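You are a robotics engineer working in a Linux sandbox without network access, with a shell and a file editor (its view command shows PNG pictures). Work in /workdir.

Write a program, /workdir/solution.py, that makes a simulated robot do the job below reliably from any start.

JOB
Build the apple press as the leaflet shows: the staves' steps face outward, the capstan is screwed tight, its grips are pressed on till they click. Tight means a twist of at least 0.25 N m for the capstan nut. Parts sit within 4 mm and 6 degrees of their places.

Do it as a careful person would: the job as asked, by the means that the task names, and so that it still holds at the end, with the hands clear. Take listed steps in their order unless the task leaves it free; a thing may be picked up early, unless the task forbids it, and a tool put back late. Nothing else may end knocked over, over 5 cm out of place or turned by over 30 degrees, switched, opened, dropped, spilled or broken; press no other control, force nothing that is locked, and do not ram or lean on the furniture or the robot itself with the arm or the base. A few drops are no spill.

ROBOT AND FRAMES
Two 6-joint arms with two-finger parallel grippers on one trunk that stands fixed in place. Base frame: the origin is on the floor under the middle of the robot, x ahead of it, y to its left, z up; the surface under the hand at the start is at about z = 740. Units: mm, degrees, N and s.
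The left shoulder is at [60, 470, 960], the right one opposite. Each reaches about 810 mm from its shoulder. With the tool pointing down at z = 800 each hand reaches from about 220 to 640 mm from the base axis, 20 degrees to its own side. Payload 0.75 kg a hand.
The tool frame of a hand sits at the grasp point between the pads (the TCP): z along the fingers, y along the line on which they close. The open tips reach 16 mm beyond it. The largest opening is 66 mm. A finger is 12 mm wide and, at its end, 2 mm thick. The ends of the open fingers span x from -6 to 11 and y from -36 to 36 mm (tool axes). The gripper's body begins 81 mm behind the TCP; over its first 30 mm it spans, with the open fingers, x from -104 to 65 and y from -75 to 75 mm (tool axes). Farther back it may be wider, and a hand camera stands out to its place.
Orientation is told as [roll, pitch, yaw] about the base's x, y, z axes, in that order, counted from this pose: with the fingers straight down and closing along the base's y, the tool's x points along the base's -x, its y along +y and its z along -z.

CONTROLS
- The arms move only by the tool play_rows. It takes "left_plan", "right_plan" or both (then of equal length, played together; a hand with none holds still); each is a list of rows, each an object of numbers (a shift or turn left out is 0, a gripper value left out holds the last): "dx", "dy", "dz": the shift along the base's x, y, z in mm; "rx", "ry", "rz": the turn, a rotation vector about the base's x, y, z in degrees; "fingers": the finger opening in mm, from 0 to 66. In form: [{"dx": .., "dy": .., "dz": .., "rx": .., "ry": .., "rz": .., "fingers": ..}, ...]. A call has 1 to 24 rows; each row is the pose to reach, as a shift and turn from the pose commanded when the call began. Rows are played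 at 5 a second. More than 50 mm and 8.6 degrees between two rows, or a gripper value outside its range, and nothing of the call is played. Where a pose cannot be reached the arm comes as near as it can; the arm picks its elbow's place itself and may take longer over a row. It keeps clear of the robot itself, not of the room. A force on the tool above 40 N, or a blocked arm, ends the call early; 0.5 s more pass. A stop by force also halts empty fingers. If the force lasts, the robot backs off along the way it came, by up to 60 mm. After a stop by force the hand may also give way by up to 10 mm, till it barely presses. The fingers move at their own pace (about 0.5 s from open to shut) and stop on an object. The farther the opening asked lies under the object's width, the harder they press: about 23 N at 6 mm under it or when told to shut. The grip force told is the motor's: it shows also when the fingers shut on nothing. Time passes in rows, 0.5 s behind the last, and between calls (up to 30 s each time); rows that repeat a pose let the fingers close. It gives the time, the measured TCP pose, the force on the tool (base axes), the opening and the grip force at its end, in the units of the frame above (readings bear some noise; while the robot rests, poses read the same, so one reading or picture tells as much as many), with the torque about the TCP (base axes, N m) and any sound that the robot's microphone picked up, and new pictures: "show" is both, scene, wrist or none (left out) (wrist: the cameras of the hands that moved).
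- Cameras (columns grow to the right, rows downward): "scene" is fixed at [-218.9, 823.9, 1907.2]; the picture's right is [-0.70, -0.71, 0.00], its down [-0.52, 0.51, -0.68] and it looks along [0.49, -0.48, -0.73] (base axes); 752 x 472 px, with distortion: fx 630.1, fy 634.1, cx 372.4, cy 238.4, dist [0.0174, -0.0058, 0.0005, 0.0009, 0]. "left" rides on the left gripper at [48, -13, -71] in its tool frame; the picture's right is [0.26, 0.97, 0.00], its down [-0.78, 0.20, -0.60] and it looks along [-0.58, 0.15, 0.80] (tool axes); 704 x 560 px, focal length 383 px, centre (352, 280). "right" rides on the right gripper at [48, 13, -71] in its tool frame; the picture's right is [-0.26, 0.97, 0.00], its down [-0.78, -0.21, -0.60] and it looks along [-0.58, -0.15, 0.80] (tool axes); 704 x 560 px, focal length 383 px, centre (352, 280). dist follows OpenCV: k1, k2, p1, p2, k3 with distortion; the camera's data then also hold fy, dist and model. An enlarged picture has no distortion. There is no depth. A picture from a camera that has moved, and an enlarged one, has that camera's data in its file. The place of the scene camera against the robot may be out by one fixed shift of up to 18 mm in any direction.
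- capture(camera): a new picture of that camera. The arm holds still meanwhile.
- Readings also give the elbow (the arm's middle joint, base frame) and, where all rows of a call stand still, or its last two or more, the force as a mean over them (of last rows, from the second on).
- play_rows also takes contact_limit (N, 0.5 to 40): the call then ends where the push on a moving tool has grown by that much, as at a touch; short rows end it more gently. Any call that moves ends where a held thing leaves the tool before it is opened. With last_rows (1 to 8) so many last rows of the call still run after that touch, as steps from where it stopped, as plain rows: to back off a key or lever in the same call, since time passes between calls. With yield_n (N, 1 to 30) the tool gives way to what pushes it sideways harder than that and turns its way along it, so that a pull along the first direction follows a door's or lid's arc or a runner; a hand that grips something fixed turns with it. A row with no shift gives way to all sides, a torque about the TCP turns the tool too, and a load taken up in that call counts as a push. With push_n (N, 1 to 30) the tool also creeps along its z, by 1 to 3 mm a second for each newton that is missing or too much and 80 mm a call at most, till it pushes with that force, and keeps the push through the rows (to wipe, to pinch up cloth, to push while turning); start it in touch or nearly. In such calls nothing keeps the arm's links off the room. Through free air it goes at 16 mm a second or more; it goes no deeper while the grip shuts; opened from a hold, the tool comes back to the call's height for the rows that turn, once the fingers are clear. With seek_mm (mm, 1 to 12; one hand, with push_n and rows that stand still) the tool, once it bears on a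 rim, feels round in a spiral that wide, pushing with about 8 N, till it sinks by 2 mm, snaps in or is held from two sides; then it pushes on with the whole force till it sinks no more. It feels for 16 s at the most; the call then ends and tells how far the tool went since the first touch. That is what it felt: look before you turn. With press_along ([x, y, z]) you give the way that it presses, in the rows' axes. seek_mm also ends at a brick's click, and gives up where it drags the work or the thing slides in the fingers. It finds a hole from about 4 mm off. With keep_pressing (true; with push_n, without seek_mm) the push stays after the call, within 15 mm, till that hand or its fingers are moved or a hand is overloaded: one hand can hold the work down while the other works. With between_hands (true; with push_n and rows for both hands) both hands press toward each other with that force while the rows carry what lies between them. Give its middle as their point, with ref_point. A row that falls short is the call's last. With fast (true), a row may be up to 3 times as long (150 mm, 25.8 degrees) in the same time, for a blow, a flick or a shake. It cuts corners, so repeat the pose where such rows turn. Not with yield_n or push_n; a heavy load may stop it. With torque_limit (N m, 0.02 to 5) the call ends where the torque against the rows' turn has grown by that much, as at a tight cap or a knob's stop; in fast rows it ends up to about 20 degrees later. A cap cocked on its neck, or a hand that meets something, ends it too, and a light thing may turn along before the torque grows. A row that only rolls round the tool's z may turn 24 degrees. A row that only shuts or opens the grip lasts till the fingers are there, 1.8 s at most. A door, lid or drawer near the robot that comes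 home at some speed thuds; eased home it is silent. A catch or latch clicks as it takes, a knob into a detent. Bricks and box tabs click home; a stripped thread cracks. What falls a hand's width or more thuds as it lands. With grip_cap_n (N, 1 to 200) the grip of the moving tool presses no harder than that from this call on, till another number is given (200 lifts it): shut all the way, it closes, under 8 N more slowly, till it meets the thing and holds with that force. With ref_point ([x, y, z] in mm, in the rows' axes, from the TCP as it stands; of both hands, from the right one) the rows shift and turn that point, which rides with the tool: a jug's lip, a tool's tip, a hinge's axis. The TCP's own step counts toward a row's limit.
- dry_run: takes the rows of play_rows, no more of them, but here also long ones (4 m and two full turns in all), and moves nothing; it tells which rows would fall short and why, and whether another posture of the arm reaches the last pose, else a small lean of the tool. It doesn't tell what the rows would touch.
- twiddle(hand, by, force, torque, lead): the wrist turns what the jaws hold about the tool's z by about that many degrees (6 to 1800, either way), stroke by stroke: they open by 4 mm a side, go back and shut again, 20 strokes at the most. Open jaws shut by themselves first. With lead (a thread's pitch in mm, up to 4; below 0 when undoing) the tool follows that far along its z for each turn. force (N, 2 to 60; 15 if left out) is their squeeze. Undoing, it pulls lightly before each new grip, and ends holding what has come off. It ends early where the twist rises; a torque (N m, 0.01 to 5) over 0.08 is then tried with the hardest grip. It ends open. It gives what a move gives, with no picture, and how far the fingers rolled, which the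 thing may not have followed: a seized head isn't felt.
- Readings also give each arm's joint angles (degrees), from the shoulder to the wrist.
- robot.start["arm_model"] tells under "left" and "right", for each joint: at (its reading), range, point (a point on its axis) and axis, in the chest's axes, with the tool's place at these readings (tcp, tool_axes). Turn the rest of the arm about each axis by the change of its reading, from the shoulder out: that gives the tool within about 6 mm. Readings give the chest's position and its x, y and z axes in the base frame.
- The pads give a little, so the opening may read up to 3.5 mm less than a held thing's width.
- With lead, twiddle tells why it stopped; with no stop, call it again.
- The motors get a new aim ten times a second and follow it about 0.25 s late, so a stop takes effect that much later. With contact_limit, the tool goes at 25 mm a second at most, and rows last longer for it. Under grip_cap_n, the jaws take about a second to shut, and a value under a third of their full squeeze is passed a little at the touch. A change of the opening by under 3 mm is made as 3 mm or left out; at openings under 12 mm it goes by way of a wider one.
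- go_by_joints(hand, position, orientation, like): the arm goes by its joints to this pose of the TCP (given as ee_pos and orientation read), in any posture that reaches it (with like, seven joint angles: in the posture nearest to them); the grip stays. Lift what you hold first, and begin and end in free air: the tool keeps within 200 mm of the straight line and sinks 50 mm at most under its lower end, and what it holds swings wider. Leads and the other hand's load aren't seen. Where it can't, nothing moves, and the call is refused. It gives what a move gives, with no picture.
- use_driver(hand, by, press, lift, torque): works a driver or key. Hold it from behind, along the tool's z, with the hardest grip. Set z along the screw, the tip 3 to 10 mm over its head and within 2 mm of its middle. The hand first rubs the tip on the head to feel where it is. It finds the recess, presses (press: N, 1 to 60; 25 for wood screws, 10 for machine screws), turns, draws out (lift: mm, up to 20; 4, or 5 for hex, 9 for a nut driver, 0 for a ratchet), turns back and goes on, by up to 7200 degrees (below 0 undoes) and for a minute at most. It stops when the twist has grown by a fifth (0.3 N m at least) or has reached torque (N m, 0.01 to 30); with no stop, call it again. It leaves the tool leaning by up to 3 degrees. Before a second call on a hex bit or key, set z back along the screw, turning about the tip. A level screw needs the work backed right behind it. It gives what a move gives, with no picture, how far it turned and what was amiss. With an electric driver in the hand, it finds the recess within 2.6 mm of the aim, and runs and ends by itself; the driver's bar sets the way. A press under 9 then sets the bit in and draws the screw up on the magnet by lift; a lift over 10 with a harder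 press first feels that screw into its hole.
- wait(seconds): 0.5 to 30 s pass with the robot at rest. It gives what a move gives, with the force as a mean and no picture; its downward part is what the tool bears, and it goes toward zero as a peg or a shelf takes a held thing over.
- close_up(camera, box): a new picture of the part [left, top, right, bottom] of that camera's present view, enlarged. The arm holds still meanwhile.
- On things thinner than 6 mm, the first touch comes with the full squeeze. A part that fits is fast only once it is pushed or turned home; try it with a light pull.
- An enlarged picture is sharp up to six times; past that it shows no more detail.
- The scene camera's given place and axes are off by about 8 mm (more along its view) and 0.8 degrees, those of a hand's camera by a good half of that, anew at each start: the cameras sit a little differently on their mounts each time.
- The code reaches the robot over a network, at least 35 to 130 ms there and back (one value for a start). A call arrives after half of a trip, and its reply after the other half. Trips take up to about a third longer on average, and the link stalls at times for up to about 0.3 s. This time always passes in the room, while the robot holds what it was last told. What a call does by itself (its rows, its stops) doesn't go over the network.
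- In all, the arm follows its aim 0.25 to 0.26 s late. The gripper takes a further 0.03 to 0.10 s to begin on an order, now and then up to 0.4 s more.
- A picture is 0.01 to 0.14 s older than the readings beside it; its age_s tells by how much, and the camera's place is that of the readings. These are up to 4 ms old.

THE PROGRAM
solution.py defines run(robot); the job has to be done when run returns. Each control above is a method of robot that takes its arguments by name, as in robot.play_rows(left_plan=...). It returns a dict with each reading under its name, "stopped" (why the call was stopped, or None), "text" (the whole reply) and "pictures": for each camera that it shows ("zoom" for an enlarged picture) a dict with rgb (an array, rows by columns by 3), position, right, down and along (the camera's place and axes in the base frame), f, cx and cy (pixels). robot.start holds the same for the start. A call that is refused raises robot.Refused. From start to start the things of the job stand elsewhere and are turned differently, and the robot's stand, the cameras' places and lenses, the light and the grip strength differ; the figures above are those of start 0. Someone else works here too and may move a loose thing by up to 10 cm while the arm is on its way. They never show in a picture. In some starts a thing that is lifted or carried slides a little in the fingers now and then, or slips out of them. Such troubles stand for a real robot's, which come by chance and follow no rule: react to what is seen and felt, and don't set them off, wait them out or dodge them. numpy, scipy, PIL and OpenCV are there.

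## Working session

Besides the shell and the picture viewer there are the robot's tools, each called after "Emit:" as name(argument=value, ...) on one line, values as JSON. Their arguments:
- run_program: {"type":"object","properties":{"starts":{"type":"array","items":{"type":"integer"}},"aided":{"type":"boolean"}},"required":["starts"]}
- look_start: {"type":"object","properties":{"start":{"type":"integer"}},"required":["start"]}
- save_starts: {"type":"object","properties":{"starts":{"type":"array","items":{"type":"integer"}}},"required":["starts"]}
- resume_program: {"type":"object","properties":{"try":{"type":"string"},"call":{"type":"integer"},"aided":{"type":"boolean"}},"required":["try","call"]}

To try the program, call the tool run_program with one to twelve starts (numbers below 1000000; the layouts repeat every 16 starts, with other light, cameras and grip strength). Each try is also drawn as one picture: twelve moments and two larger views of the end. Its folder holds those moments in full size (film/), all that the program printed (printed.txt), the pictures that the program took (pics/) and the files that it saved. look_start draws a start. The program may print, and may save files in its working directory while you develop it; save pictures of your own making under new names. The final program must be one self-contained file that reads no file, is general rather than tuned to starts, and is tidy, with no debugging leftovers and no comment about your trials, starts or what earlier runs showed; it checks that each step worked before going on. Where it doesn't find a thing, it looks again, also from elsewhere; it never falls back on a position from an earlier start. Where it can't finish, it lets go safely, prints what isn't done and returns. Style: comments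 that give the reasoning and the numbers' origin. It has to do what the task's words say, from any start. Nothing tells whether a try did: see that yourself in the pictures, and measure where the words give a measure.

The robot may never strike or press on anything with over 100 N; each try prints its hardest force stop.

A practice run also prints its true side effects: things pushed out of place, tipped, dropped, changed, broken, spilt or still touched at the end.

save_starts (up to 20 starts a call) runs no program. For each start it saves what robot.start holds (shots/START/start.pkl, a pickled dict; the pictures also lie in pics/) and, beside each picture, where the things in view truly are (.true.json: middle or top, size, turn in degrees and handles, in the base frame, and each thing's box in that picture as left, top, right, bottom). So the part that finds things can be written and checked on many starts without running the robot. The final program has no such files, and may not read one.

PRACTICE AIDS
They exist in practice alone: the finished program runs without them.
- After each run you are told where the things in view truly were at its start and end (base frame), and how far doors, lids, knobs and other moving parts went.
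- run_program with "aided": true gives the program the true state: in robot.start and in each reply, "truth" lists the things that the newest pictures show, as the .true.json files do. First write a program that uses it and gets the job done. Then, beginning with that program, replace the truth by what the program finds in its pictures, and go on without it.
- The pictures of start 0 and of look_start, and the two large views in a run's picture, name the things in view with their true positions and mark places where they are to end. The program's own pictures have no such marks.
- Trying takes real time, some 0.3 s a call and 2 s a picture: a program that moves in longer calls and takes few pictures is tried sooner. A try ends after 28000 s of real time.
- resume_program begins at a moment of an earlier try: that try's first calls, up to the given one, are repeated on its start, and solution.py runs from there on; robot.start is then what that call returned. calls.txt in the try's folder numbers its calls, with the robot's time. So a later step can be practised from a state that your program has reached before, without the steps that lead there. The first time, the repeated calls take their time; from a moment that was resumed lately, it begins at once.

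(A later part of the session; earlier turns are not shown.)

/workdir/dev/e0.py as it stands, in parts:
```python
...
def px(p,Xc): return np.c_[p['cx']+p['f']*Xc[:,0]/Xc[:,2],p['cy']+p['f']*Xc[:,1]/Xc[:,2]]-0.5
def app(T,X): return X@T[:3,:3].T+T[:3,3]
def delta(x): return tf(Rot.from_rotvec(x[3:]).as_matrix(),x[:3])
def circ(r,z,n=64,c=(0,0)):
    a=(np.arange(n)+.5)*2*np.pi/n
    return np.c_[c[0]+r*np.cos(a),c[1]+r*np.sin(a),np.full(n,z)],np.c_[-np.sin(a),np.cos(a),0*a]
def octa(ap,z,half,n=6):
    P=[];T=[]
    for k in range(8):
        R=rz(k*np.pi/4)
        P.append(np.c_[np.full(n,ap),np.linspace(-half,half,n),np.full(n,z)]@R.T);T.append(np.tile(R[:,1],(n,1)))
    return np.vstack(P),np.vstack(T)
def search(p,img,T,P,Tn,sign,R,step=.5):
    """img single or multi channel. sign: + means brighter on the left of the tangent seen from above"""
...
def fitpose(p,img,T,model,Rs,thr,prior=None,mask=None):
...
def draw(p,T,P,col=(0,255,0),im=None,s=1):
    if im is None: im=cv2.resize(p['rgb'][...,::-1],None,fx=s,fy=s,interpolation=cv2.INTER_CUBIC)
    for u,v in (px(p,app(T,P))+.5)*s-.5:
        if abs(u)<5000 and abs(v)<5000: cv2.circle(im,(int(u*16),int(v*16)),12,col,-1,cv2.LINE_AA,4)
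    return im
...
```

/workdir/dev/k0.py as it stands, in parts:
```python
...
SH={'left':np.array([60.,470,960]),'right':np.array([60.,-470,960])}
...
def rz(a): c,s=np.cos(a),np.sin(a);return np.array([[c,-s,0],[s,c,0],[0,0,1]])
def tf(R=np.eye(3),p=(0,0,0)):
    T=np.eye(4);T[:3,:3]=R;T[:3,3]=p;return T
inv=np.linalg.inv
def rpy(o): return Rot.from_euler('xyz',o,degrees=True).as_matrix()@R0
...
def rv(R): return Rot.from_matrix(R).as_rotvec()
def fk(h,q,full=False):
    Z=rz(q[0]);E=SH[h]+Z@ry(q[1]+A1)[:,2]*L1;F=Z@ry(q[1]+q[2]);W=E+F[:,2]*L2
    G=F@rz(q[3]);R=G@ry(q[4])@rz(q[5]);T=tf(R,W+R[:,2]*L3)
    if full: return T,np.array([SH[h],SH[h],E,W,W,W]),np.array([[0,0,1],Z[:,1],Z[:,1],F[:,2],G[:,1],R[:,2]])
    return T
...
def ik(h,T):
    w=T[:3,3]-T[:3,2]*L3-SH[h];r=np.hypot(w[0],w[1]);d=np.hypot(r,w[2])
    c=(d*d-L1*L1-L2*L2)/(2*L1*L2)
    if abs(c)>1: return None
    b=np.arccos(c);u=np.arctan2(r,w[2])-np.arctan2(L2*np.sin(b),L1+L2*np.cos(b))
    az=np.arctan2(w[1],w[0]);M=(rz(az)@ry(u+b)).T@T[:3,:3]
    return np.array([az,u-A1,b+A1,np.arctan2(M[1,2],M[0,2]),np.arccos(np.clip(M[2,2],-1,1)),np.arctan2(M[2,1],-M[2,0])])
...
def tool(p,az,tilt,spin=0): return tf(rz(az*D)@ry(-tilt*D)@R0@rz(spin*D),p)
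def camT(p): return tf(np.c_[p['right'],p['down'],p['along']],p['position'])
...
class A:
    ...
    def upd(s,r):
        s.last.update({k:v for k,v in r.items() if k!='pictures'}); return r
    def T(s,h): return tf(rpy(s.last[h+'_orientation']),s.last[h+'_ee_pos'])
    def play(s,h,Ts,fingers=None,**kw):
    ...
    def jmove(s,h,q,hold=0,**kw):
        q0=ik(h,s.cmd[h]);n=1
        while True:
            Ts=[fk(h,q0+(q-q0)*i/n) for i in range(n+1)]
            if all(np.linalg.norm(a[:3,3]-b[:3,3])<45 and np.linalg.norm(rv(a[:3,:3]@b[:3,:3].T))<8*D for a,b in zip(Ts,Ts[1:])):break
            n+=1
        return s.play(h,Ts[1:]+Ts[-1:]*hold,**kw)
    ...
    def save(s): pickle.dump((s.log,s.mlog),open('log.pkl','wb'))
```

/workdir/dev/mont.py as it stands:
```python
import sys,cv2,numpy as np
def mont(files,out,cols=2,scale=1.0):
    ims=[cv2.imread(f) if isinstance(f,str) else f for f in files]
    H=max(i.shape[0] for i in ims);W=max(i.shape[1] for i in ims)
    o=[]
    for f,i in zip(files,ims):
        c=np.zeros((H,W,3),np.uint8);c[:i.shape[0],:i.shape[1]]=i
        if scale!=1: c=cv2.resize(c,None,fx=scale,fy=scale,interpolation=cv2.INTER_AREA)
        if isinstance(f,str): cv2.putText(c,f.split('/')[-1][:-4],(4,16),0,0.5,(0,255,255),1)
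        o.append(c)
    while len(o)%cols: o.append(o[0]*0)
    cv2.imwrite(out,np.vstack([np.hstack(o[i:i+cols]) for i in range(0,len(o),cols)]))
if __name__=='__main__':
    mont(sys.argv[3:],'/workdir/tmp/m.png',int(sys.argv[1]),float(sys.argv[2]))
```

View /workdir/tmp/m.png

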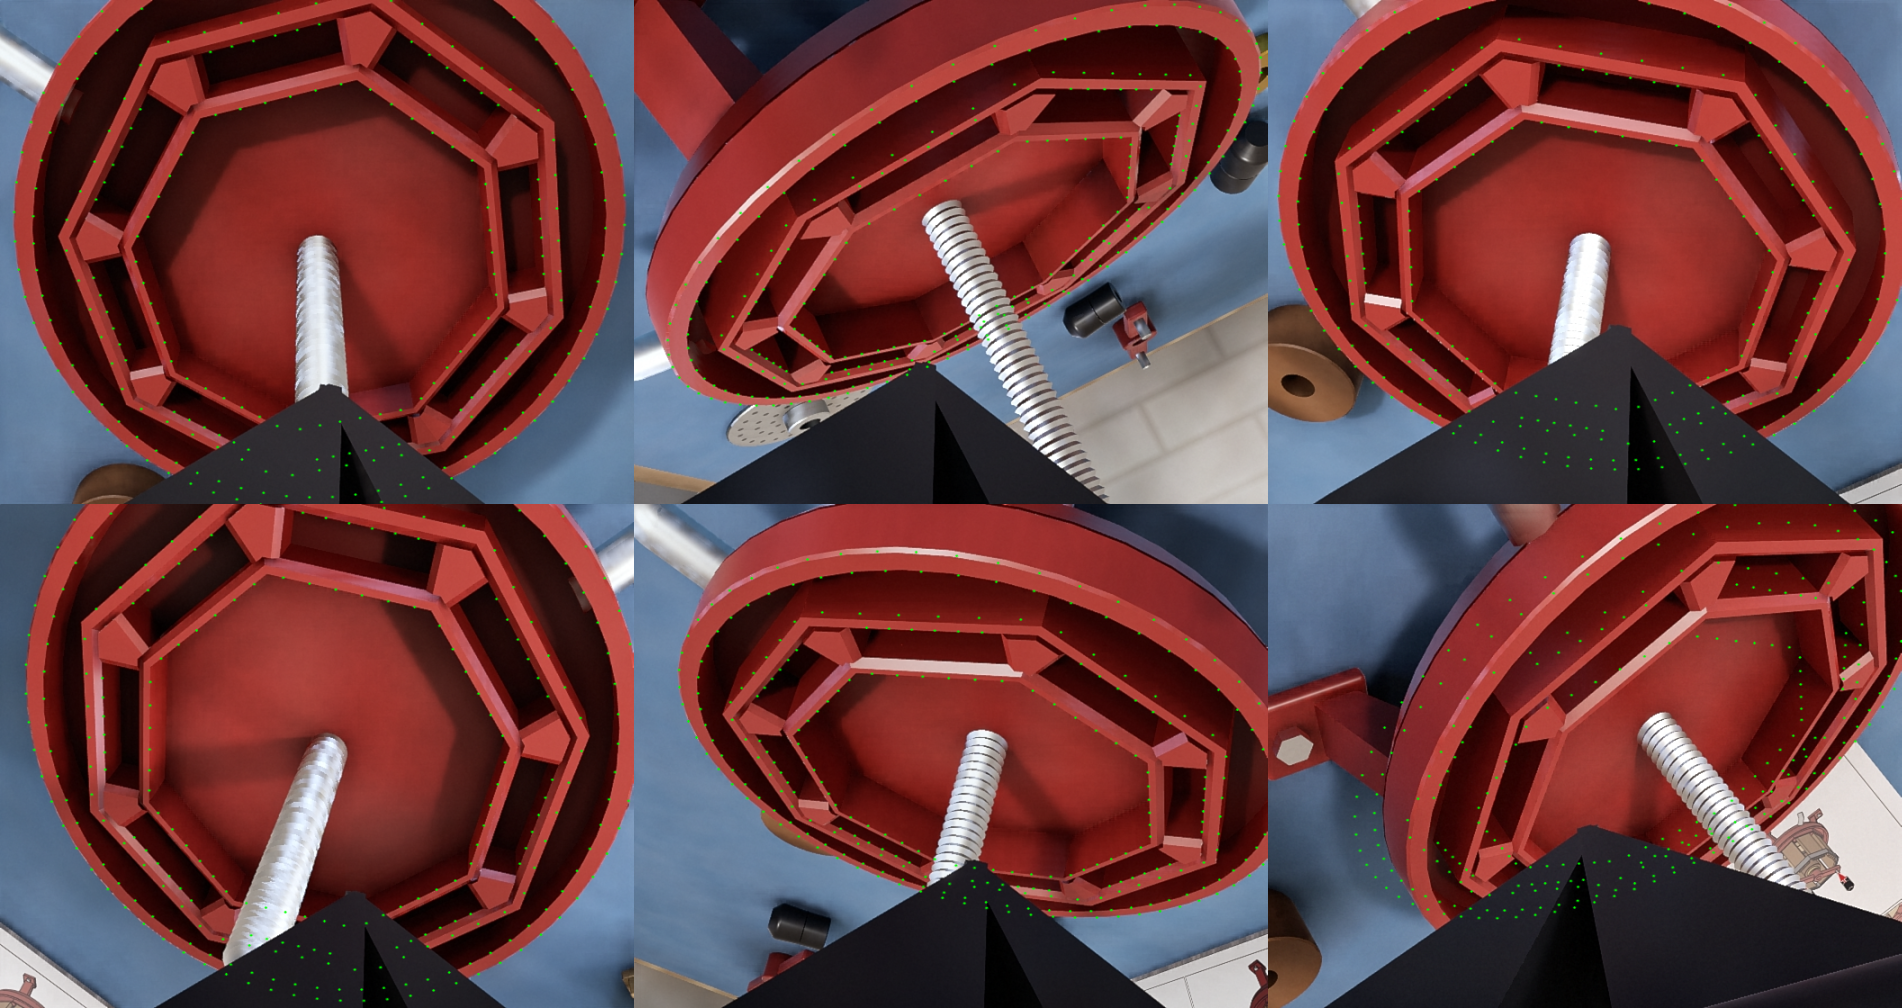

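```bash
cd /workdir; cat > dev/b3.py <<'E'
from e0 import *
from mont import mont
from scipy.sparse import lil_matrix
V=pickle.load(open('tmp/b2.pkl','rb'))
X0=dict(z1=-.3,r2=94,a3=78,z3=2,a4=74.5,a4b=72,z4b=0,a5b=60,z5b=0,a5=58.5,a6=56.5,zb=-22,rs=6)
names=list(X0);x0=np.array(list(X0.values()),float)
def model(x,T):
    d=dict(zip(names,x));c=inv(T)[:3,3]
    out=[]
    def add(PT,sg,side=0,lim=0,ref=None):
        P,Tn=PT;N=np.cross(Tn,[0,0,1]);v=c-ref[0] if ref else c-P;v/=np.linalg.norm(v,axis=1,keepdims=True)
        k=((v*N).sum(1)*side>lim) if side else np.ones(len(P),bool)
        out.append((P[k],Tn[k],np.full(k.sum(),sg)))
    c0=circ(100,0);o0=octa(70,0,16)
    add(circ(100,d['z1']),1,-1,.05,c0);add(circ(d['r2'],0),-1);add(octa(d['a3'],d['z3'],27),1)
    add(octa(d['a4'],d['z3'],16),-1,1,.55,o0);add(octa(d['a4b'],d['z4b'],16),-1,-1,-.3,o0)
    add(octa(d['a5b'],d['z5b'],16),1,1,-.3,o0);add(octa(d['a5'],d['z3'],16),1,-1,.55,o0);add(octa(d['a6'],d['z3'],19),-1)
    a=np.arctan2(c[1],c[0]);b=np.arccos(6/np.hypot(*c[:2]));z=np.linspace(0,90,12)
    for s in(1,-1): out.append((np.c_[np.full(12,d['rs']*np.cos(a+s*b)),np.full(12,d['rs']*np.sin(a+s*b)),z],np.tile([0,0,1.*s],(12,1)),np.zeros(12)))
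    return [np.concatenate([o[i] for o in out]) for i in range(3)]
def prep(p):
    a=cv2.GaussianBlur(p['rgb'].astype(np.float32),(0,0),.7)
    red=np.clip((a[...,0]-a[...,2])/(a[...,0]+a[...,2]+20),-.2,.4)
    fing=cv2.morphologyEx(((a.max(2)<70)&(red<.1)).astype(np.uint8),cv2.MORPH_OPEN,np.ones((15,15)))
    return a[...,0]/150,red,cv2.dilate(fing,np.ones((9,9)))==0
x=x0.copy();rng=np.random.default_rng(0)
for l in V: l['prep']=prep(l['pic'])
def ev(l,T,Rs):
    k=l['pic']['f']/383
    t,i=fitpose(l['pic'],l['prep'][0],T,lambda T:model(x,T),[r*k for r in Rs],.03,mask=l['prep'][2],prior=.3)
    return (np.abs(i['r'])<.6*k).sum(),t,i
for it in range(5):
    M=[];sc=[]
    for j,l in enumerate(V):
        best=ev(l,l['T'] if l['tag']=='base' else V[j-1]['T'],[3,2,1.5])
        if best[0]<130 and it in(0,2):
            for k in range(25):
                r=ev(l,best[1]@delta(rng.normal(size=6)*[3,3,3,.04,.04,.04]),[8,5,3,2])
                if r[0]>best[0]:best=r
        l['T']=best[1];M.append(best[2]);sc.append(int(best[0]))
    use=[j for j in range(len(V)) if sc[j]>110];n=len(x)
    for j in use:
        l=V[j];P,Tn,sg=model(x,l['T']);q,nn,m,off=search(l['pic'],l['prep'][0],l['T'],P,Tn,sg,2*l['pic']['f']/383)
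        mk=l['prep'][2];M[j]=dict(q=q,n=nn,g=(m>.03)&mk[np.clip(q[:,1].astype(int),0,559),np.clip(q[:,0].astype(int),0,703)])
    def f(y):
        return np.concatenate([((px(V[j]['pic'],app(V[j]['T']@delta(y[n+6*k:n+6+6*k]),model(y[:n],V[j]['T'])[0][M[j]['g']]))-M[j]['q'][M[j]['g']])*M[j]['n'][M[j]['g']]).sum(1) for k,j in enumerate(use)]+[(y[:n]-x0)*.1])
    ns=np.cumsum([0]+[M[j]['g'].sum() for j in use]);S=lil_matrix((ns[-1]+n,n+6*len(use)));S[:,:n]=1
    for j in range(len(use)):S[ns[j]:ns[j+1],n+6*j:n+6+6*j]=1
    o=least_squares(f,np.r_[x,np.zeros(6*len(use))],jac_sparsity=S,loss='cauchy',f_scale=.5,x_scale='jac',max_nfev=8)
    x=o.x[:n]
    for k,j in enumerate(use): V[j]['T']=V[j]['T']@delta(o.x[n+6*k:n+6+6*k])
    print(dict(zip(names,x.round(2).tolist())),np.median(np.abs(o.fun)))
print(sc)
for l,s in zip(V,sc): l['score']=s
mont([draw(l['pic'],l['T'],model(x,l['T'])[0]) for l in V if l['tag']=='basez'][:6],'tmp/m.png',3,.9)
pickle.dump([{k:v for k,v in l.items() if k!='prep'} for l in V],open('tmp/b3.pkl','wb'))
E
time python3 dev/b3.py
cat > dev/b4.py <<'E'
from e0 import *
V=pickle.load(open('tmp/b3.pkl','rb'))
B=tf(p=(490,40,810))
for l in V:
    if l['tag']!='base':continue
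    h=l['cam'];Tr=tf(rpy(l['state'][h+'_orientation']),l['state'][h+'_ee_pos'])
    M=inv(Tr)@camT(l['pic']);Tt=B@inv(l['T'])@inv(M)
    q=ik(h,Tr);qt=ik(h,Tt)
    print(h[0],l['score'],(q/D).round(0),'dp',Tt[:3,3]-Tr[:3,3],'dr',rv(Tt[:3,:3]@Tr[:3,:3].T)/D,'tool',rv(Tr[:3,:3].T@Tt[:3,:3])/D,'dq',(qt-q)/D if qt is not None else None)
E
python3 dev/b4.py
```

```text
{'z1': -0.49, 'r2': 92.89, 'a3': 78.12, 'z3': 2.04, 'a4': 74.65, 'a4b': 72.74, 'z4b': -0.02, 'a5b': 60.58, 'z5b': -0.35, 'a5': 59.3, 'a6': 56.51, 'zb': -22.0, 'rs': 6.61} 0.24312701022992755
{'z1': -1.02, 'r2': 92.87, 'a3': 78.11, 'z3': 2.05, 'a4': 74.64, 'a4b': 72.79, 'z4b': -0.04, 'a5b': 60.86, 'z5b': -0.03, 'a5': 59.29, 'a6': 56.57, 'zb': -22.0, 'rs': 6.98} 0.1196248157490887
{'z1': -1.05, 'r2': 92.88, 'a3': 78.11, 'z3': 2.05, 'a4': 74.63, 'a4b': 72.81, 'z4b': -0.06, 'a5b': 60.87, 'z5b': -0.02, 'a5': 59.25, 'a6': 56.59, 'zb': -22.0, 'rs': 7.0} 0.1182035834493838
{'z1': -1.04, 'r2': 92.9, 'a3': 78.13, 'z3': 2.05, 'a4': 74.66, 'a4b': 72.82, 'z4b': -0.06, 'a5b': 60.89, 'z5b': -0.02, 'a5': 59.28, 'a6': 56.6, 'zb': -22.0, 'rs': 7.0} 0.11639273726298319
{'z1': -1.02, 'r2': 92.92, 'a3': 78.15, 'z3': 2.05, 'a4': 74.67, 'a4b': 72.84, 'z4b': -0.07, 'a5b': 60.9, 'z5b': -0.02, 'a5': 59.29, 'a6': 56.61, 'zb': -22.0, 'rs': 7.0} 0.11679460477284498
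[246, 221, 250, 215, 235, 224, 222, 232, 253, 256, 243, 254, 236, 222, 220, 206, 212, 213, 228, 225, 232, 223, 241, 223, 223, 224, 201, 201, 225, 250, 246, 35, 181, 185, 204, 181, 170, 212, 204, 227, 183, 183, 162, 159, 255, 190, 148, 190, 173, 193, 45, 165, 175, 199, 178, 165, 136, 48, 196, 52, 44, 159]
l 246 [-71.  12. 116.  62.  41. -85.] dp [ 5.13 -7.22  0.74] dr [-0.75 -0.19  2.3 ] tool [-1.23 -0.09 -2.09] dq [-0.1   1.76 -2.62 -0.59  1.69 -1.22]
l 221 [-44.  13.  85.   4.  65.  59.] dp [ 3.52 -0.75  1.77] dr [0.71 1.25 2.22] tool [ 1.16  1.03 -2.14] dq [ 0.11  1.51 -2.79  0.22  2.8  -2.04]
l 250 [-54.  15. 103.  23.  35. -15.] dp [ 2.51 -4.37 -1.41] dr [0.23 0.97 2.12] tool [-0.37  1.27 -1.93] dq [-0.29  1.47 -2.3  -0.23  2.19 -1.79]
l 215 [-39.   3. 109. -20.  40.  -6.] dp [-1.73 -9.39  0.55] dr [0.46 1.93 1.32] tool [-0.4   1.35 -1.92] dq [-1.26  1.38 -2.35  1.49  1.93 -4.33]
l 235 [-43.  35.  46.  -2.  95.  32.] dp [ 1.03 -2.8   4.06] dr [1.16 0.9  2.37] tool [ 0.39  1.39 -2.38] dq [-0.29  2.97 -6.09  0.37  4.52 -2.69]
l 222 [-58.  17.  89.  17.  57. -39.] dp [ 1.35 -6.85  0.64] dr [0.41 0.61 2.38] tool [-0.99  0.85 -2.12] dq [-0.5   1.92 -3.22  0.16  2.68 -2.34]
l 232 [-37.  -1. 120. -20.  29.  61.] dp [ 0.22 -4.48 -2.36] dr [0.12 2.25 1.18] tool [ 1.36  0.87 -1.96] dq [-0.35  1.27 -1.64  0.68  1.86 -2.9 ]
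l 253 [-18.  17.  94. -38.  57. 138.] dp [ 5.52 -3.38 -0.84] dr [0.33 2.52 0.92] tool [ 1.39 -0.84 -2.16] dq [-0.12  2.07 -3.26  0.95  2.45 -3.37]
l 256 [-13.  26.  85. -46.  65. 162.] dp [ 7.48 -4.77 -0.63] dr [0.39 2.71 0.5 ] tool [ 1.05 -1.35 -2.19] dq [-0.32  2.61 -4.45  1.11  2.69 -4.08]
l 243 [-13.  19. 109. -63.  49. 161.] dp [ 4.93 -6.11 -1.25] dr [-0.46  2.6   0.13] tool [ 1.08 -1.3  -2.04] dq [-0.35  1.87 -2.83  1.32  1.8  -3.78]
l 236 [-42.  23.  67.  -1.  79.  47.] dp [ 2.04 -1.81  2.58] dr [1.   1.17 2.26] tool [ 0.84  1.29 -2.27] dq [-0.14  1.82 -3.56  0.37  3.23 -2.49]
l 222 [-36.   8.  99. -16.  52.  30.] dp [-0.8  -5.01  0.05] dr [0.56 1.92 1.57] tool [ 0.56  1.34 -2.08] dq [-0.61  1.17 -1.95  0.59  2.03 -3.17]
l 220 [-37.  29.  67. -10.  74.  55.] dp [ 2.   -2.38  1.7 ] dr [1.11 1.51 1.92] tool [ 1.02  1.18 -2.17] dq [-0.19  1.86 -3.64  0.46  3.25 -2.76]
l 206 [-28.  17.  96. -33.  54.  40.] dp [-1.59 -6.81  1.25] dr [0.56 2.28 1.08] tool [ 0.72  1.35 -2.08] dq [-0.8   1.05 -2.1   0.84  2.   -3.7 ]
l 212 [-42.  10.  93.  -6.  59.  15.] dp [-0.26 -4.6   0.93] dr [0.73 1.56 1.9 ] tool [ 0.18  1.45 -2.11] dq [-0.54  1.33 -2.34  0.42  2.4  -2.93]
l 228 [-56.  30.  58.   9.  80. -68.] dp [  2.58 -10.51   2.98] dr [0.7  0.68 2.4 ] tool [-1.32  0.23 -2.22] dq [-0.53  4.1  -7.7   0.29  4.95 -2.22]
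l 225 [-65.  25.  73.  21.  70. -80.] dp [  3.43 -10.56   2.27] dr [0.35 0.28 2.5 ] tool [-1.32 -0.08 -2.17] dq [-0.33  3.26 -5.82  0.06  3.8  -1.63]
l 232 [-39.  33.  52.  -3.  87.  75.] dp [ 4.2  -0.96  2.82] dr [1.11 1.12 2.24] tool [ 1.28  0.79 -2.29] dq [ 0.06  2.8  -5.54  0.4   4.18 -2.38]
l 223 [-57.   4. 131.  82.  20. -42.] dp [ 8.46 -2.17  0.24] dr [-0.77 -0.    2.23] tool [-0.88  0.82 -2.03] dq [ 0.38  1.27 -1.58 -0.36  0.98 -1.33]
l 241 [-54.  46.  34.   8.  93. -90.] dp [  4.84 -12.03   3.25] dr [0.81 0.53 2.5 ] tool [-1.31 -0.41 -2.31] dq None
l 223 [-52.  39.  42.   4.  94. -40.] dp [ 0.82 -9.12  3.24] dr [0.99 0.56 2.42] tool [-1.11  0.73 -2.32] dq [ -0.64   5.51 -10.77   0.44   6.58  -2.54]
l 224 [-43.  45.  36.  -0.  96.  67.] dp [ 3.99 -0.92  3.32] dr [1.15 0.89 2.42] tool [ 1.18  0.91 -2.4 ] dq [  0.08   5.13 -10.39   0.36   6.7   -2.25]
l 201 [-57.  18.  86.  18.  62.   6.] dp [ 2.39 -2.56  1.07] dr [0.47 0.57 2.39] tool [-0.03  1.39 -2.08] dq [-0.08  1.44 -2.57  0.01  2.48 -1.84]
l 201 [-51.   9. 113.  12.  21. -74.] dp [  2.35 -10.9    0.47] dr [0.27 1.48 1.79] tool [-1.27  0.35 -1.93] dq [-0.9   1.91 -3.44  0.52  2.98 -3.01]
l 225 [-23.   4. 117. -47.  42.  79.] dp [-1.59 -7.01 -0.67] dr [-0.18  2.52  0.71] tool [ 1.45  0.62 -2.1 ] dq [-0.82  0.99 -1.4   0.84  1.33 -3.57]
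l 246 [-63.   9. 100.  26.  52. -37.] dp [ 1.94 -5.41  0.24] dr [0.17 0.48 2.38] tool [-0.91  0.91 -2.06] dq [-0.34  1.67 -2.55  0.    2.21 -2.05]
r 35 [ 69.  36.  78. -45.  52.  66.] dp [ -1.83  -3.61 -27.7 ] dr [ 2.96 -6.88 -2.41] tool [ 2.43 -6.88  2.93] dq [  1.97   2.12   5.87 -14.53  -2.94  18.42]
r 181 [ 72.  33.  68. -31.  64. 108.] dp [ -0.48 -15.31   1.95] dr [ 4.53  3.71 -5.49] tool [0.52 2.89 7.48] dq [-1.56 -3.58  4.84  3.3  -2.38  5.2 ]
r 185 [46. 33. 56. 12. 77. 31.] dp [  6.94 -13.27  11.68] dr [ 3.78  3.5  -6.05] tool [-3.88  0.5   6.91] dq [-2.93 -2.55  2.93  4.38 -1.32  3.05]
r 204 [ 31.  27.  84.  34.  54. -96.] dp [ 13.04 -15.14  15.4 ] dr [ 3.8   3.63 -7.22] tool [ 2.14 -2.93  8.16] dq [-3.2  -1.4   0.62  4.14  0.48  3.49]
r 181 [ 77.  28.  88. -53.  52. 116.] dp [  0.96 -20.06  -1.09] dr [ 4.75  4.33 -5.45] tool [1.16 2.59 7.94] dq [-1.54 -3.34  4.41  2.97 -1.98  5.62]
r 212 [  33.   36.   60.   24.   68. -123.] dp [  8.72 -12.9   15.55] dr [ 3.97  3.61 -6.33] tool [ 3.19 -2.04  7.38] dq [-2.77 -1.6   1.07  4.26 -0.    3.63]
r 204 [ 48.  11. 113.  18.  18. -19.] dp [ 11.3  -19.95  11.02] dr [ 4.72  3.83 -7.42] tool [ 0.01 -1.87  9.4 ] dq [-3.48 -2.6   2.14  7.64 -0.28 -0.47]
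r 227 [ 43.  42.  37.   7.  89. -70.] dp [ 5.93 -9.52 11.91] dr [ 4.06  2.96 -5.37] tool [-0.06 -4.04  6.15] dq [-2.56 -1.95  1.83  4.31 -0.94  3.6 ]
r 183 [ 44.  42.  47.   7.  80. -70.] dp [ 6.56 -9.52 11.68] dr [ 4.06  3.03 -5.98] tool [-0.05 -3.98  6.75] dq [-2.56 -1.93  1.81  4.31 -0.92  3.49]
r 183 [ 39.  32.  72.  19.  58. -84.] dp [ 10.24 -12.45  13.7 ] dr [ 4.12  3.52 -6.93] tool [ 1.25 -3.3   8.06] dq [-2.88 -1.65  1.2   4.53 -0.24  3.19]
r 159 [ 68.  25.  88. -35.  45.  81.] dp [  2.09 -17.68   3.45] dr [ 4.82  4.02 -6.17] tool [-0.77  2.06  8.52] dq [-2.03 -3.21  3.86  3.49 -2.1   4.6 ]
r 255 [ 33.  27.  90.  45.  43. -92.] dp [ 15.69 -18.27  14.63] dr [ 3.67  4.02 -7.4 ] tool [ 2.1  -2.62  8.55] dq [-3.3  -1.56  1.01  4.    0.45  3.47]
r 190 [39. 22. 89. 28. 49. -7.] dp [ 11.88 -16.84  12.37] dr [ 3.93  3.71 -7.26] tool [-2.46 -2.35  8.39] dq [-3.39 -2.03  1.99  4.79 -0.42  2.42]
r 148 [ 65.  13. 121. -83.  23.  71.] dp [  3.48 -22.57   3.1 ] dr [ 4.67  5.03 -6.19] tool [-0.86  1.45  9.09] dq [-2.63 -3.23  3.05  3.65 -2.25  3.85]
r 190 [ 65.  37.  55. -22.  68. 113.] dp [  0.56 -14.7    3.66] dr [ 4.71  3.62 -5.26] tool [0.51 2.98 7.33] dq [-1.85 -4.05  5.86  3.56 -3.15  4.83]
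r 193 [38. 32. 65. 24. 70.  8.] dp [ 10.18 -14.64  13.53] dr [ 3.55  3.45 -6.55] tool [-3.66 -1.5   7.19] dq [-3.11 -2.05  2.13  4.25 -0.76  2.98]
r 45 [ 38.  27.  98.  55.  32. -61.] dp [-31.8   33.6  -17.68] dr [  7.21  -2.42 -26.33] tool [ 14.42 -13.66  18.88] dq [ 13.77  -1.08  11.09 117.98 -27.21 -90.07]
r 165 [51. 23. 83.  4. 51. 16.] dp [  7.11 -14.61  10.57] dr [ 4.44  3.6  -6.77] tool [-2.84 -0.78  8.35] dq [-2.92 -2.6   2.62  4.76 -1.27  2.66]
r 175 [ 66.  31.  73. -27.  59.  50.] dp [  1.94 -14.83   3.64] dr [ 4.89  3.61 -5.81] tool [-2.41  1.77  7.86] dq [-2.06 -3.25  4.07  3.78 -2.4   4.36]
r 199 [ 50.  37.  49.  -1.  80. -35.] dp [ 5.54 -9.67  9.75] dr [ 4.24  3.09 -5.71] tool [-2.34 -3.03  6.75] dq [-2.51 -2.21  2.26  4.28 -1.28  3.51]
r 165 [48. 37. 58.  6. 70. -9.] dp [  7.55 -11.75  10.65] dr [ 4.08  3.21 -6.38] tool [-3.15 -2.02  7.32] dq [-2.74 -2.38  2.71  4.37 -1.51  3.14]
r 136 [ 66.  35.  58. -21.  79.  17.] dp [  2.05 -11.06   4.91] dr [ 4.47  3.04 -5.4 ] tool [-3.69  0.25  6.7 ] dq [-2.06 -3.19  3.87  3.92 -2.28  4.14]
r 48 [ 30.  29.  96.  60.  45. -83.] dp [-16.54  58.16 -29.82] dr [10.05 -7.9  -1.55] tool [  3.04 -11.71  -4.4 ] dq [  6.73   5.47   4.31  32.89  -8.79 -31.56]
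r 196 [ 31.  24.  83.  29.  57. -96.] dp [ 11.5  -14.47  15.08] dr [ 4.08  3.45 -7.04] tool [ 2.09 -3.09  8.01] dq [-3.23 -1.4   0.62  4.36  0.41  3.24]
r 52 [ 55.  24.  95. -16.  26.  39.] dp [ 40.33 -12.77  14.75] dr [-1.27  4.26 10.52] tool [-6.63  5.94 -7.14] dq [ -8.58   2.61  -9.06  26.86   9.64 -37.62]
r 159 [ 51.  22.  84.  -4.  52. -34.] dp [  5.33 -11.8    9.91] dr [ 4.77  3.43 -6.72] tool [-1.53 -2.5   8.43] dq [-2.66 -2.27  1.88  4.68 -0.98  3.07]
real	2m1.099s
user	2m3.821s
sys	0m0.354s
```

```bash
cd /workdir; cat > dev/b5.py <<'E'
from e0 import *
V=[l for l in pickle.load(open('tmp/b3.pkl','rb')) if l['tag']=='base' and l['score']>130]
for l in V:
    h=l['cam'];Tr=tf(rpy(l['state'][h+'_orientation']),l['state'][h+'_ee_pos'])
    l['M']=inv(Tr)@camT(l['pic']);l['q']=ik(h,Tr)
    l['side']=np.clip((ik(h,l['cmd'][h])-l['q'])/D-[0,-1.15,-.5,0,0,0],-.2,.2)/.2
Ms={h:np.mean([l['M'] for l in V if l['cam']==h],0) for h in SH}
for h in SH: print(h,Ms[h].round(4).tolist(),np.std([l['M'] for l in V if l['cam']==h],0).max())
def grav(h,q,m=(0.8,0.35,0.4,0.75)):
    T,P,A=fk(h,q,True);E,W=P[2],P[3]
    cs=[(P[1]+(E-P[1])*.7,m[0],1),(E+(W-E)*.35,m[1],2),(E+(W-E)*.85,m[2],3),(W+T[:3,2]*85-T[:3,0]*8,m[3],5)]
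    return np.array([sum(np.cross(c-P[j],[0,0,-9.81e-3*ms])@A[j] for c,ms,k in cs if k>=j) for j in range(6)])
for l in V:l['g']=grav(l['cam'],l['q'])
def run(flags):
    def f(x):
        B=tf(rz(x[3]*D),x[:3]+[490,40,810]);r=[]
        for l in V:
            h=l['cam'];y=x[10:].reshape(2,-1)[int(h=='right')]
            dq=y[:6]*D
            if 'g' in flags: dq=dq+y[12:18]*l['g']*D
            if 'b' in flags: dq=dq+y[18:24]*l['side']*D
            if 's' in flags: dq=dq+y[24:30]*np.tanh(l['g']/.05)*D
            if 'k' in flags: dq=dq+y[30:36]*l['q']*D
            C=fk(h,l['q']+dq)@Ms[h]@delta(y[6:12]*[1,1,1,D,D,D])
            if 'm' in flags: C=tf(p=SH[h])@delta(y[36:42]*[1,1,1,D,D,D])@tf(p=-SH[h])@C
            Tm=l['T'].copy();Tm[:3,3]*=1+x[4]/100
            E=inv(Tm)@inv(C)@B
            r.append(np.r_[E[:3,3],rv(E[:3,:3])/D*4])
        return np.r_[np.ravel(r),x*.02]
    o=least_squares(f,np.zeros(10+84),loss='soft_l1',f_scale=.5,max_nfev=12)
    r=o.fun[:-94].reshape(-1,6)/[1,1,1,4,4,4]
    print(flags,'rms',r.std(0),'base',o.x[:5])
    for y in o.x[10:].reshape(2,-1): print('  off',y[:6],'cam',y[6:12],*[(k,y[12+6*i:18+6*i]) for i,k in enumerate('gbskm') if k in flags])
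    return r
for fl in['','g','gb','gs','gk','gm']: r=run(fl)
E
time python3 dev/b5.py
```

```text
left [[0.2566, -0.7752, -0.5773, 48.282], [0.9665, 0.2059, 0.1531, -12.7397], [0.0002, -0.5973, 0.802, -71.5634], [0.0, 0.0, 0.0, 1.0]] 0.3826583303553485
right [[-0.2551, -0.7757, -0.5772, 48.1747], [0.9669, -0.2043, -0.1527, 13.2302], [0.0005, -0.5971, 0.8021, -70.6605], [0.0, 0.0, 0.0, 1.0]] 0.5096786608808954
 rms [0.42 0.42 0.38 0.1  0.1  0.11] base [-5.06 14.85 -2.92  0.66 -1.61]
  off [ 0.48 -0.04  0.15  0.41  1.28 -2.2 ] cam [-2.15 -5.11 -0.23  0.03  0.1  -0.27]
  off [-0.93 -0.01  0.09  3.89 -1.31  1.96] cam [-0.75  3.54  0.51 -0.13 -1.35  2.12]
g rms [4.73 2.98 3.9  0.75 0.75 1.11] base [-0.08  0.26 -0.05  0.02 -0.02]
  off [ 0.07  0.27 -0.09  0.09  0.78 -0.8 ] cam [-0.09 -0.01  0.06  0.38  0.3  -0.68] ('g', array([-0.  ,  0.03, -0.2 , -0.16,  0.13, -0.  ]))
  off [-1.56 -0.09  0.07  2.23 -0.17  1.43] cam [-0.14  0.07 -0.02 -0.34 -1.15  1.08] ('g', array([ 0.  , -0.2 ,  0.29,  0.06, -0.04,  0.  ]))
gb rms [4.17 2.46 2.95 0.45 0.44 0.62] base [-0.07  0.33 -0.06  0.06 -0.1 ]
  off [-0.01  0.35 -0.11  0.15  0.94 -0.98] cam [-0.15 -0.    0.07  0.49  0.23 -0.89] ('g', array([-0.  ,  0.05, -0.28, -0.15,  0.14, -0.01])) ('b', array([-0.03, -0.08,  0.04,  0.19,  0.01, -0.05]))
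  off [-1.8  -0.1   0.12  2.89 -0.36  1.85] cam [-0.14  0.03 -0.08 -0.17 -1.29  1.5 ] ('g', array([ 0.  , -0.22,  0.32,  0.12, -0.1 ,  0.  ])) ('b', array([-0.14,  0.15,  0.21, -0.16,  0.2 ,  0.06]))
gs rms [1.66 1.83 0.94 0.3  0.27 0.19] base [-0.3   1.04 -0.25 -0.51 -1.01]
  off [-0.18  1.24 -0.16  0.43  1.65 -1.16] cam [-0.37 -0.26  0.08  0.54  0.26 -0.85] ('g', array([ 0.  , -0.14, -0.56, -0.53,  0.19,  0.  ])) ('s', array([-0.  ,  1.24, -0.16, -0.13,  0.07,  0.11]))
  off [-2.19 -0.87  0.02  3.98 -1.48  2.03] cam [-0.32  0.42 -0.35 -0.39 -1.23  1.96] ('g', array([ 0.  , -0.04,  0.63,  0.31, -0.12, -0.  ])) ('s', array([-0.  , -0.87,  0.02,  0.1 ,  0.04, -0.01]))
gk rms [3.39 1.92 1.69 0.31 0.22 0.38] base [-0.04  0.42 -0.07 -0.03 -0.22]
  off [-0.27  0.47 -0.24  0.29  0.91 -1.14] cam [-0.16 -0.02  0.08  0.58  0.34 -1.  ] ('g', array([ 0.  ,  0.1 , -0.59, -0.15,  0.25, -0.  ])) ('k', array([-0.19, -0.45,  0.43,  0.35,  0.41, -0.23]))
  off [-1.45 -0.19  0.12  3.57 -0.54  2.02] cam [-0.13  0.04 -0.13 -0.14 -1.13  1.82] ('g', array([ 0.  , -0.21,  0.41,  0.15, -0.1 ,  0.  ])) ('k', array([-0.66,  0.17, -0.17, -0.48, -0.3 , -0.27]))
gm rms [1.65 1.89 2.15 0.46 0.29 0.73] base [-0.1   1.   -0.12 -0.45 -0.39]
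  off [-0.18  1.59 -0.33  0.61  1.99 -1.88] cam [-0.57 -0.18  0.17  0.65  0.52 -1.34] ('g', array([ 0.  , -0.09, -0.59, -1.01,  0.62,  0.01])) ('m', array([ 0.41, -0.76,  0.07,  0.25,  0.25, -0.18]))
  off [-1.07 -0.68  0.24  4.12 -2.04  2.24] cam [-0.23  0.23 -0.24 -0.28 -1.34  2.05] ('g', array([ 0.  , -0.17,  0.73,  0.38, -0.51,  0.  ])) ('m', array([-0.31, -0.24,  0.05,  0.24, -0.18, -1.07]))
real	0m30.029s
user	0m36.127s
sys	0m0.052s
```

```bash
cd /workdir; python3 - <<'E'
import sys;sys.path.insert(0,'dev')
from e0 import *
np.set_printoptions(precision=4)
for h in SH:
    Ms=[]
    for s in range(16):
        st=pickle.load(open(f'shots/{s}/start.pkl','rb'))
        Ms.append(inv(tf(rpy(st[h+'_orientation']),st[h+'_ee_pos']))@camT(st['pictures'][h]))
    print(np.mean(Ms,0)[:3],np.std(Ms,0)[:3].max(0))
E
python3 - <<'E'
s=open('/workdir/dev/b5.py').read()
s=s.replace("for h in SH: print(h,Ms","""Ms={h:tf(np.array([[.2558*s,-.7755,-.5772],[.9667,.2052*s,.1527*s],[0,-.5971,.8022]]),(48.2,-13*s,-71.2)) for h,s in(('left',1),('right',-1))}
for l in V: l['q']=ik(l['cam'],camT(l['pic'])@inv(Ms[l['cam']]))
for h in []: print(h,Ms""")
s=s.replace("o=least_squares(f,np.zeros(10+84),loss='soft_l1',f_scale=.5,max_nfev=12)","o=least_squares(f,np.zeros(10+84),method='lm',max_nfev=1000);o=least_squares(f,o.x,loss='soft_l1',f_scale=.3,max_nfev=6)")
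open('/workdir/dev/b5.py','w').write(s)
E
time python3 dev/b5.py
```

```text
[[  0.2563  -0.7757  -0.5767  48.3768]
 [  0.9666   0.2058   0.1528 -12.7588]
 [  0.0002  -0.5965   0.8026 -71.341 ]] [0.001  0.0009 0.001  0.3712]
[[ -0.2559  -0.7758  -0.5767  48.4204]
 [  0.9667  -0.2052  -0.1529  12.669 ]
 [  0.0003  -0.5966   0.8025 -70.4733]] [0.001  0.0009 0.001  0.4245]
 rms [0.17 0.17 0.23 0.04 0.06 0.05] base [-5.53 14.82 -1.81  0.58 -1.41]
  off [ 0.45 -0.    0.06  0.41  1.36 -2.15] cam [-2.12 -4.25 -1.61  0.03  0.08 -0.29]
  off [-0.97 -0.1   0.11  3.94 -1.25  2.14] cam [-0.25  3.82 -0.41 -0.15 -1.28  1.97]
g rms [0.17 0.16 0.19 0.04 0.05 0.05] base [-5.35 14.95 -2.01  0.59 -1.41]
  off [ 0.48  0.06  0.03  0.4   1.38 -2.13] cam [-2.11 -4.4  -1.45  0.    0.08 -0.29] ('g', array([ 0.  , -0.01,  0.  ,  0.21,  0.04, -0.99]))
  off [-0.98 -0.2   0.31  3.93 -1.26  2.11] cam [-0.3   3.83 -0.39 -0.13 -1.29  1.98] ('g', array([ 0.  ,  0.02, -0.07, -0.12,  0.01, -1.27]))
gb rms [0.17 0.16 0.15 0.04 0.05 0.05] base [-5.41 14.95 -1.95  0.58 -1.53]
  off [ 0.47  0.04  0.09  0.4   1.38 -2.13] cam [-2.1  -4.47 -1.17  0.    0.08 -0.29] ('g', array([ 0.  , -0.01, -0.01,  0.18,  0.05, -0.81])) ('b', array([-0.01, -0.01, -0.01, -0.01, -0.  , -0.01]))
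  off [-0.97 -0.13  0.26  3.93 -1.25  2.12] cam [-0.28  3.72 -0.04 -0.13 -1.29  1.98] ('g', array([ 0.  ,  0.01, -0.05, -0.15, -0.02, -0.8 ])) ('b', array([ 0.  ,  0.01, -0.01, -0.  , -0.01, -0.01]))
gs rms [0.17 0.16 0.19 0.04 0.05 0.05] base [-5.35 14.93 -2.    0.59 -1.41]
  off [ 0.48  0.03  0.01  0.4   1.38 -2.13] cam [-2.13 -4.39 -1.46  0.01  0.09 -0.3 ] ('g', array([ 0.  , -0.01,  0.01,  0.24,  0.08, -5.84])) ('s', array([-0.  ,  0.03,  0.01, -0.01, -0.01,  0.27]))
  off [-0.98 -0.09  0.16  3.94 -1.26  2.11] cam [-0.32  3.82 -0.4  -0.13 -1.29  1.98] ('g', array([ 0.  ,  0.02, -0.07, -0.12, -0.05,  1.37])) ('s', array([-0.  , -0.1 ,  0.16,  0.  ,  0.02, -0.14]))
gk rms [0.15 0.15 0.18 0.03 0.05 0.04] base [-6.   14.57 -1.55  0.56 -1.66]
  off [ 0.33  0.24  0.41  0.4   1.44 -2.18] cam [-2.18 -4.27 -1.32  0.01  0.09 -0.28] ('g', array([-0.  , -0.03, -0.02,  0.05,  0.05,  0.57])) ('k', array([-0.1 , -0.05, -0.18, -0.07, -0.1 , -0.03]))
  off [-0.91 -0.4   1.53  3.93 -1.24  2.17] cam [-0.22  3.74 -0.09 -0.15 -1.29  1.96] ('g', array([-0.  ,  0.06, -0.27,  0.03,  0.07, -0.98])) ('k', array([-0.04, -0.48, -0.25,  0.06, -0.07, -0.01]))
gm rms [0.13 0.14 0.19 0.03 0.04 0.04] base [-3.54  8.35 -1.77  0.11 -1.28]
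  off [-0.02 -0.09  0.05  0.41  1.43 -2.2 ] cam [-2.22 -4.23 -1.95 -0.01  0.09 -0.26] ('g', array([ 0.  , -0.01, -0.02, -0.01, -0.03, -0.95])) ('m', array([ 5.51, -2.58,  0.08,  0.16,  0.17, -0.02]))
  off [-0.65  0.42  0.21  3.97 -1.35  2.29] cam [-0.04  3.36  0.12 -0.13 -1.29  1.96] ('g', array([ 0.  ,  0.01, -0.06,  0.24,  0.2 , -1.08])) ('m', array([-1.73, -5.01,  1.7 ,  0.26, -0.35, -0.64]))
real	0m38.856s
user	0m41.155s
sys	0m0.070s
```

```bash
cd /workdir
cat dev/k0.py > solution.py; cat >> solution.py <<'E'
def run(robot):
    a=A(robot);h='left'
    def wait(t):
        a.upd(robot.wait(seconds=t));a.mlog.append(dict(h=h,path=[a.cmd[h]],T=a.T(h),state=dict(a.last),wait=t))
    q=ik(h,tool((650,200,930),-10,35))
    a.jmove(h,q);wait(1);wait(3);wait(10)
    st=np.array([.05,.2,.15,.15,.15,.15])*D
    for s,n in((1,18),(-1,24),(1,20)):
        for i in range(n):
            q=q+st*s;a.play(h,[fk(h,q)])
        wait(1);wait(3);wait(10)
    # moves of different speed, with and without held rows
    for sp,hold in((1,0),(1,3),(3,0),(3,3),(8,0),(8,3)):
        for s in(-1,1,-1,1):
            dq=np.array([2,4,-4,3,3,3])*D*s
            a.play(h,[fk(h,q+dq*i/sp) for i in list(range(1,sp+1))+[sp]*hold]);q=q+dq
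    a.save()
E
```

```text
(no output)
```

Emit:
run_program(starts=[1,2], aided=true)

```text
start 1: the program ran to its end; ended at 163 s after 101 calls; force stops 0; side effects: none; picture: runs/009_start1/film.png
truly, at the start (base frame, mm): strainer plate middle [353.0, -217.0, 747.0], turned -139.0 degrees; pressing board middle [347.0, -362.0, 754.0], turned -173.0 degrees; spacer block middle [305.0, 79.0, 753.0], turned -66.0 degrees; spacer block middle [489.0, -124.0, 753.0], turned 9.0 degrees; thrust collar middle [634.0, -80.0, 744.0], turned -45.0 degrees; stave middle [296.0, 340.0, 798.0], turned -90.0 degrees; stave middle [296.0, 260.0, 798.0], turned -90.0 degrees; stave middle [342.0, 340.0, 798.0], turned -90.0 degrees; stave middle [342.0, 260.0, 798.0], turned -90.0 degrees; stave middle [388.0, 340.0, 798.0], turned -90.0 degrees; stave middle [388.0, 260.0, 798.0], turned -90.0 degrees; stave middle [434.0, 340.0, 798.0], turned -90.0 degrees; stave middle [434.0, 260.0, 798.0], turned -90.0 degrees; basket hoop middle [591.0, 371.0, 748.0], turned 53.0 degrees; capstan nut middle [590.0, -417.0, 757.0], turned -87.0 degrees; capstan grip middle [553.0, -298.0, 753.0], turned 17.0 degrees
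truly, at the end (base frame, mm): strainer plate middle [353.0, -217.0, 747.0], turned -139.0 degrees; pressing board middle [347.0, -362.0, 754.0], turned -173.0 degrees; spacer block middle [305.0, 79.0, 753.0], turned -66.0 degrees; spacer block middle [489.0, -124.0, 753.0], turned 9.0 degrees; thrust collar middle [634.0, -80.0, 744.0], turned -45.0 degrees; stave middle [296.0, 340.0, 798.0], turned -90.0 degrees; stave middle [296.0, 260.0, 798.0], turned -90.0 degrees; stave middle [342.0, 340.0, 798.0], turned -90.0 degrees; stave middle [342.0, 260.0, 798.0], turned -90.0 degrees; stave middle [388.0, 340.0, 798.0], turned -90.0 degrees; stave middle [388.0, 260.0, 798.0], turned -90.0 degrees; stave middle [434.0, 340.0, 798.0], turned -90.0 degrees; stave middle [434.0, 260.0, 798.0], turned -90.0 degrees; basket hoop middle [591.0, 371.0, 748.0], turned 53.0 degrees; capstan nut middle [590.0, -417.0, 757.0], turned -87.0 degrees; capstan grip middle [553.0, -298.0, 753.0], turned 17.0 degrees

start 2: the program ran to its end; ended at 155 s after 101 calls; force stops 0; side effects: none; picture: runs/009_start2/film.png
truly, at the start (base frame, mm): strainer plate middle [327.0, 128.0, 747.0], turned -10.0 degrees; pressing board middle [323.0, -232.0, 754.0], turned 100.0 degrees; spacer block middle [320.0, -95.0, 753.0], turned -161.0 degrees; spacer block middle [448.0, -190.0, 753.0], turned 59.0 degrees; thrust collar middle [421.0, -99.0, 744.0], turned 17.0 degrees; stave middle [296.0, 340.0, 798.0], turned -90.0 degrees; stave middle [296.0, 260.0, 798.0], turned -90.0 degrees; stave middle [342.0, 340.0, 798.0], turned -90.0 degrees; stave middle [342.0, 260.0, 798.0], turned -90.0 degrees; stave middle [388.0, 340.0, 798.0], turned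 -90.0 degrees; stave middle [388.0, 260.0, 798.0], turned -90.0 degrees; stave middle [434.0, 340.0, 798.0], turned -90.0 degrees; stave middle [434.0, 260.0, 798.0], turned -90.0 degrees; basket hoop middle [588.0, 376.0, 748.0], turned 15.0 degrees; capstan nut middle [577.0, -206.0, 757.0], turned -75.0 degrees; capstan grip middle [319.0, -333.0, 753.0], turned 12.0 degrees
truly, at the end (base frame, mm): strainer plate middle [327.0, 128.0, 747.0], turned -10.0 degrees; pressing board middle [323.0, -232.0, 754.0], turned 100.0 degrees; spacer block middle [320.0, -95.0, 753.0], turned -161.0 degrees; spacer block middle [448.0, -190.0, 753.0], turned 59.0 degrees; thrust collar middle [421.0, -99.0, 744.0], turned 17.0 degrees; stave middle [296.0, 340.0, 798.0], turned -90.0 degrees; stave middle [296.0, 260.0, 798.0], turned -90.0 degrees; stave middle [342.0, 340.0, 798.0], turned -90.0 degrees; stave middle [342.0, 260.0, 798.0], turned -90.0 degrees; stave middle [388.0, 340.0, 798.0], turned -90.0 degrees; stave middle [388.0, 260.0, 798.0], turned -90.0 degrees; stave middle [434.0, 340.0, 798.0], turned -90.0 degrees; stave middle [434.0, 260.0, 798.0], turned -90.0 degrees; basket hoop middle [588.0, 376.0, 748.0], turned 15.0 degrees; capstan nut middle [577.0, -206.0, 757.0], turned -75.0 degrees; capstan grip middle [319.0, -333.0, 753.0], turned 12.0 degrees
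```

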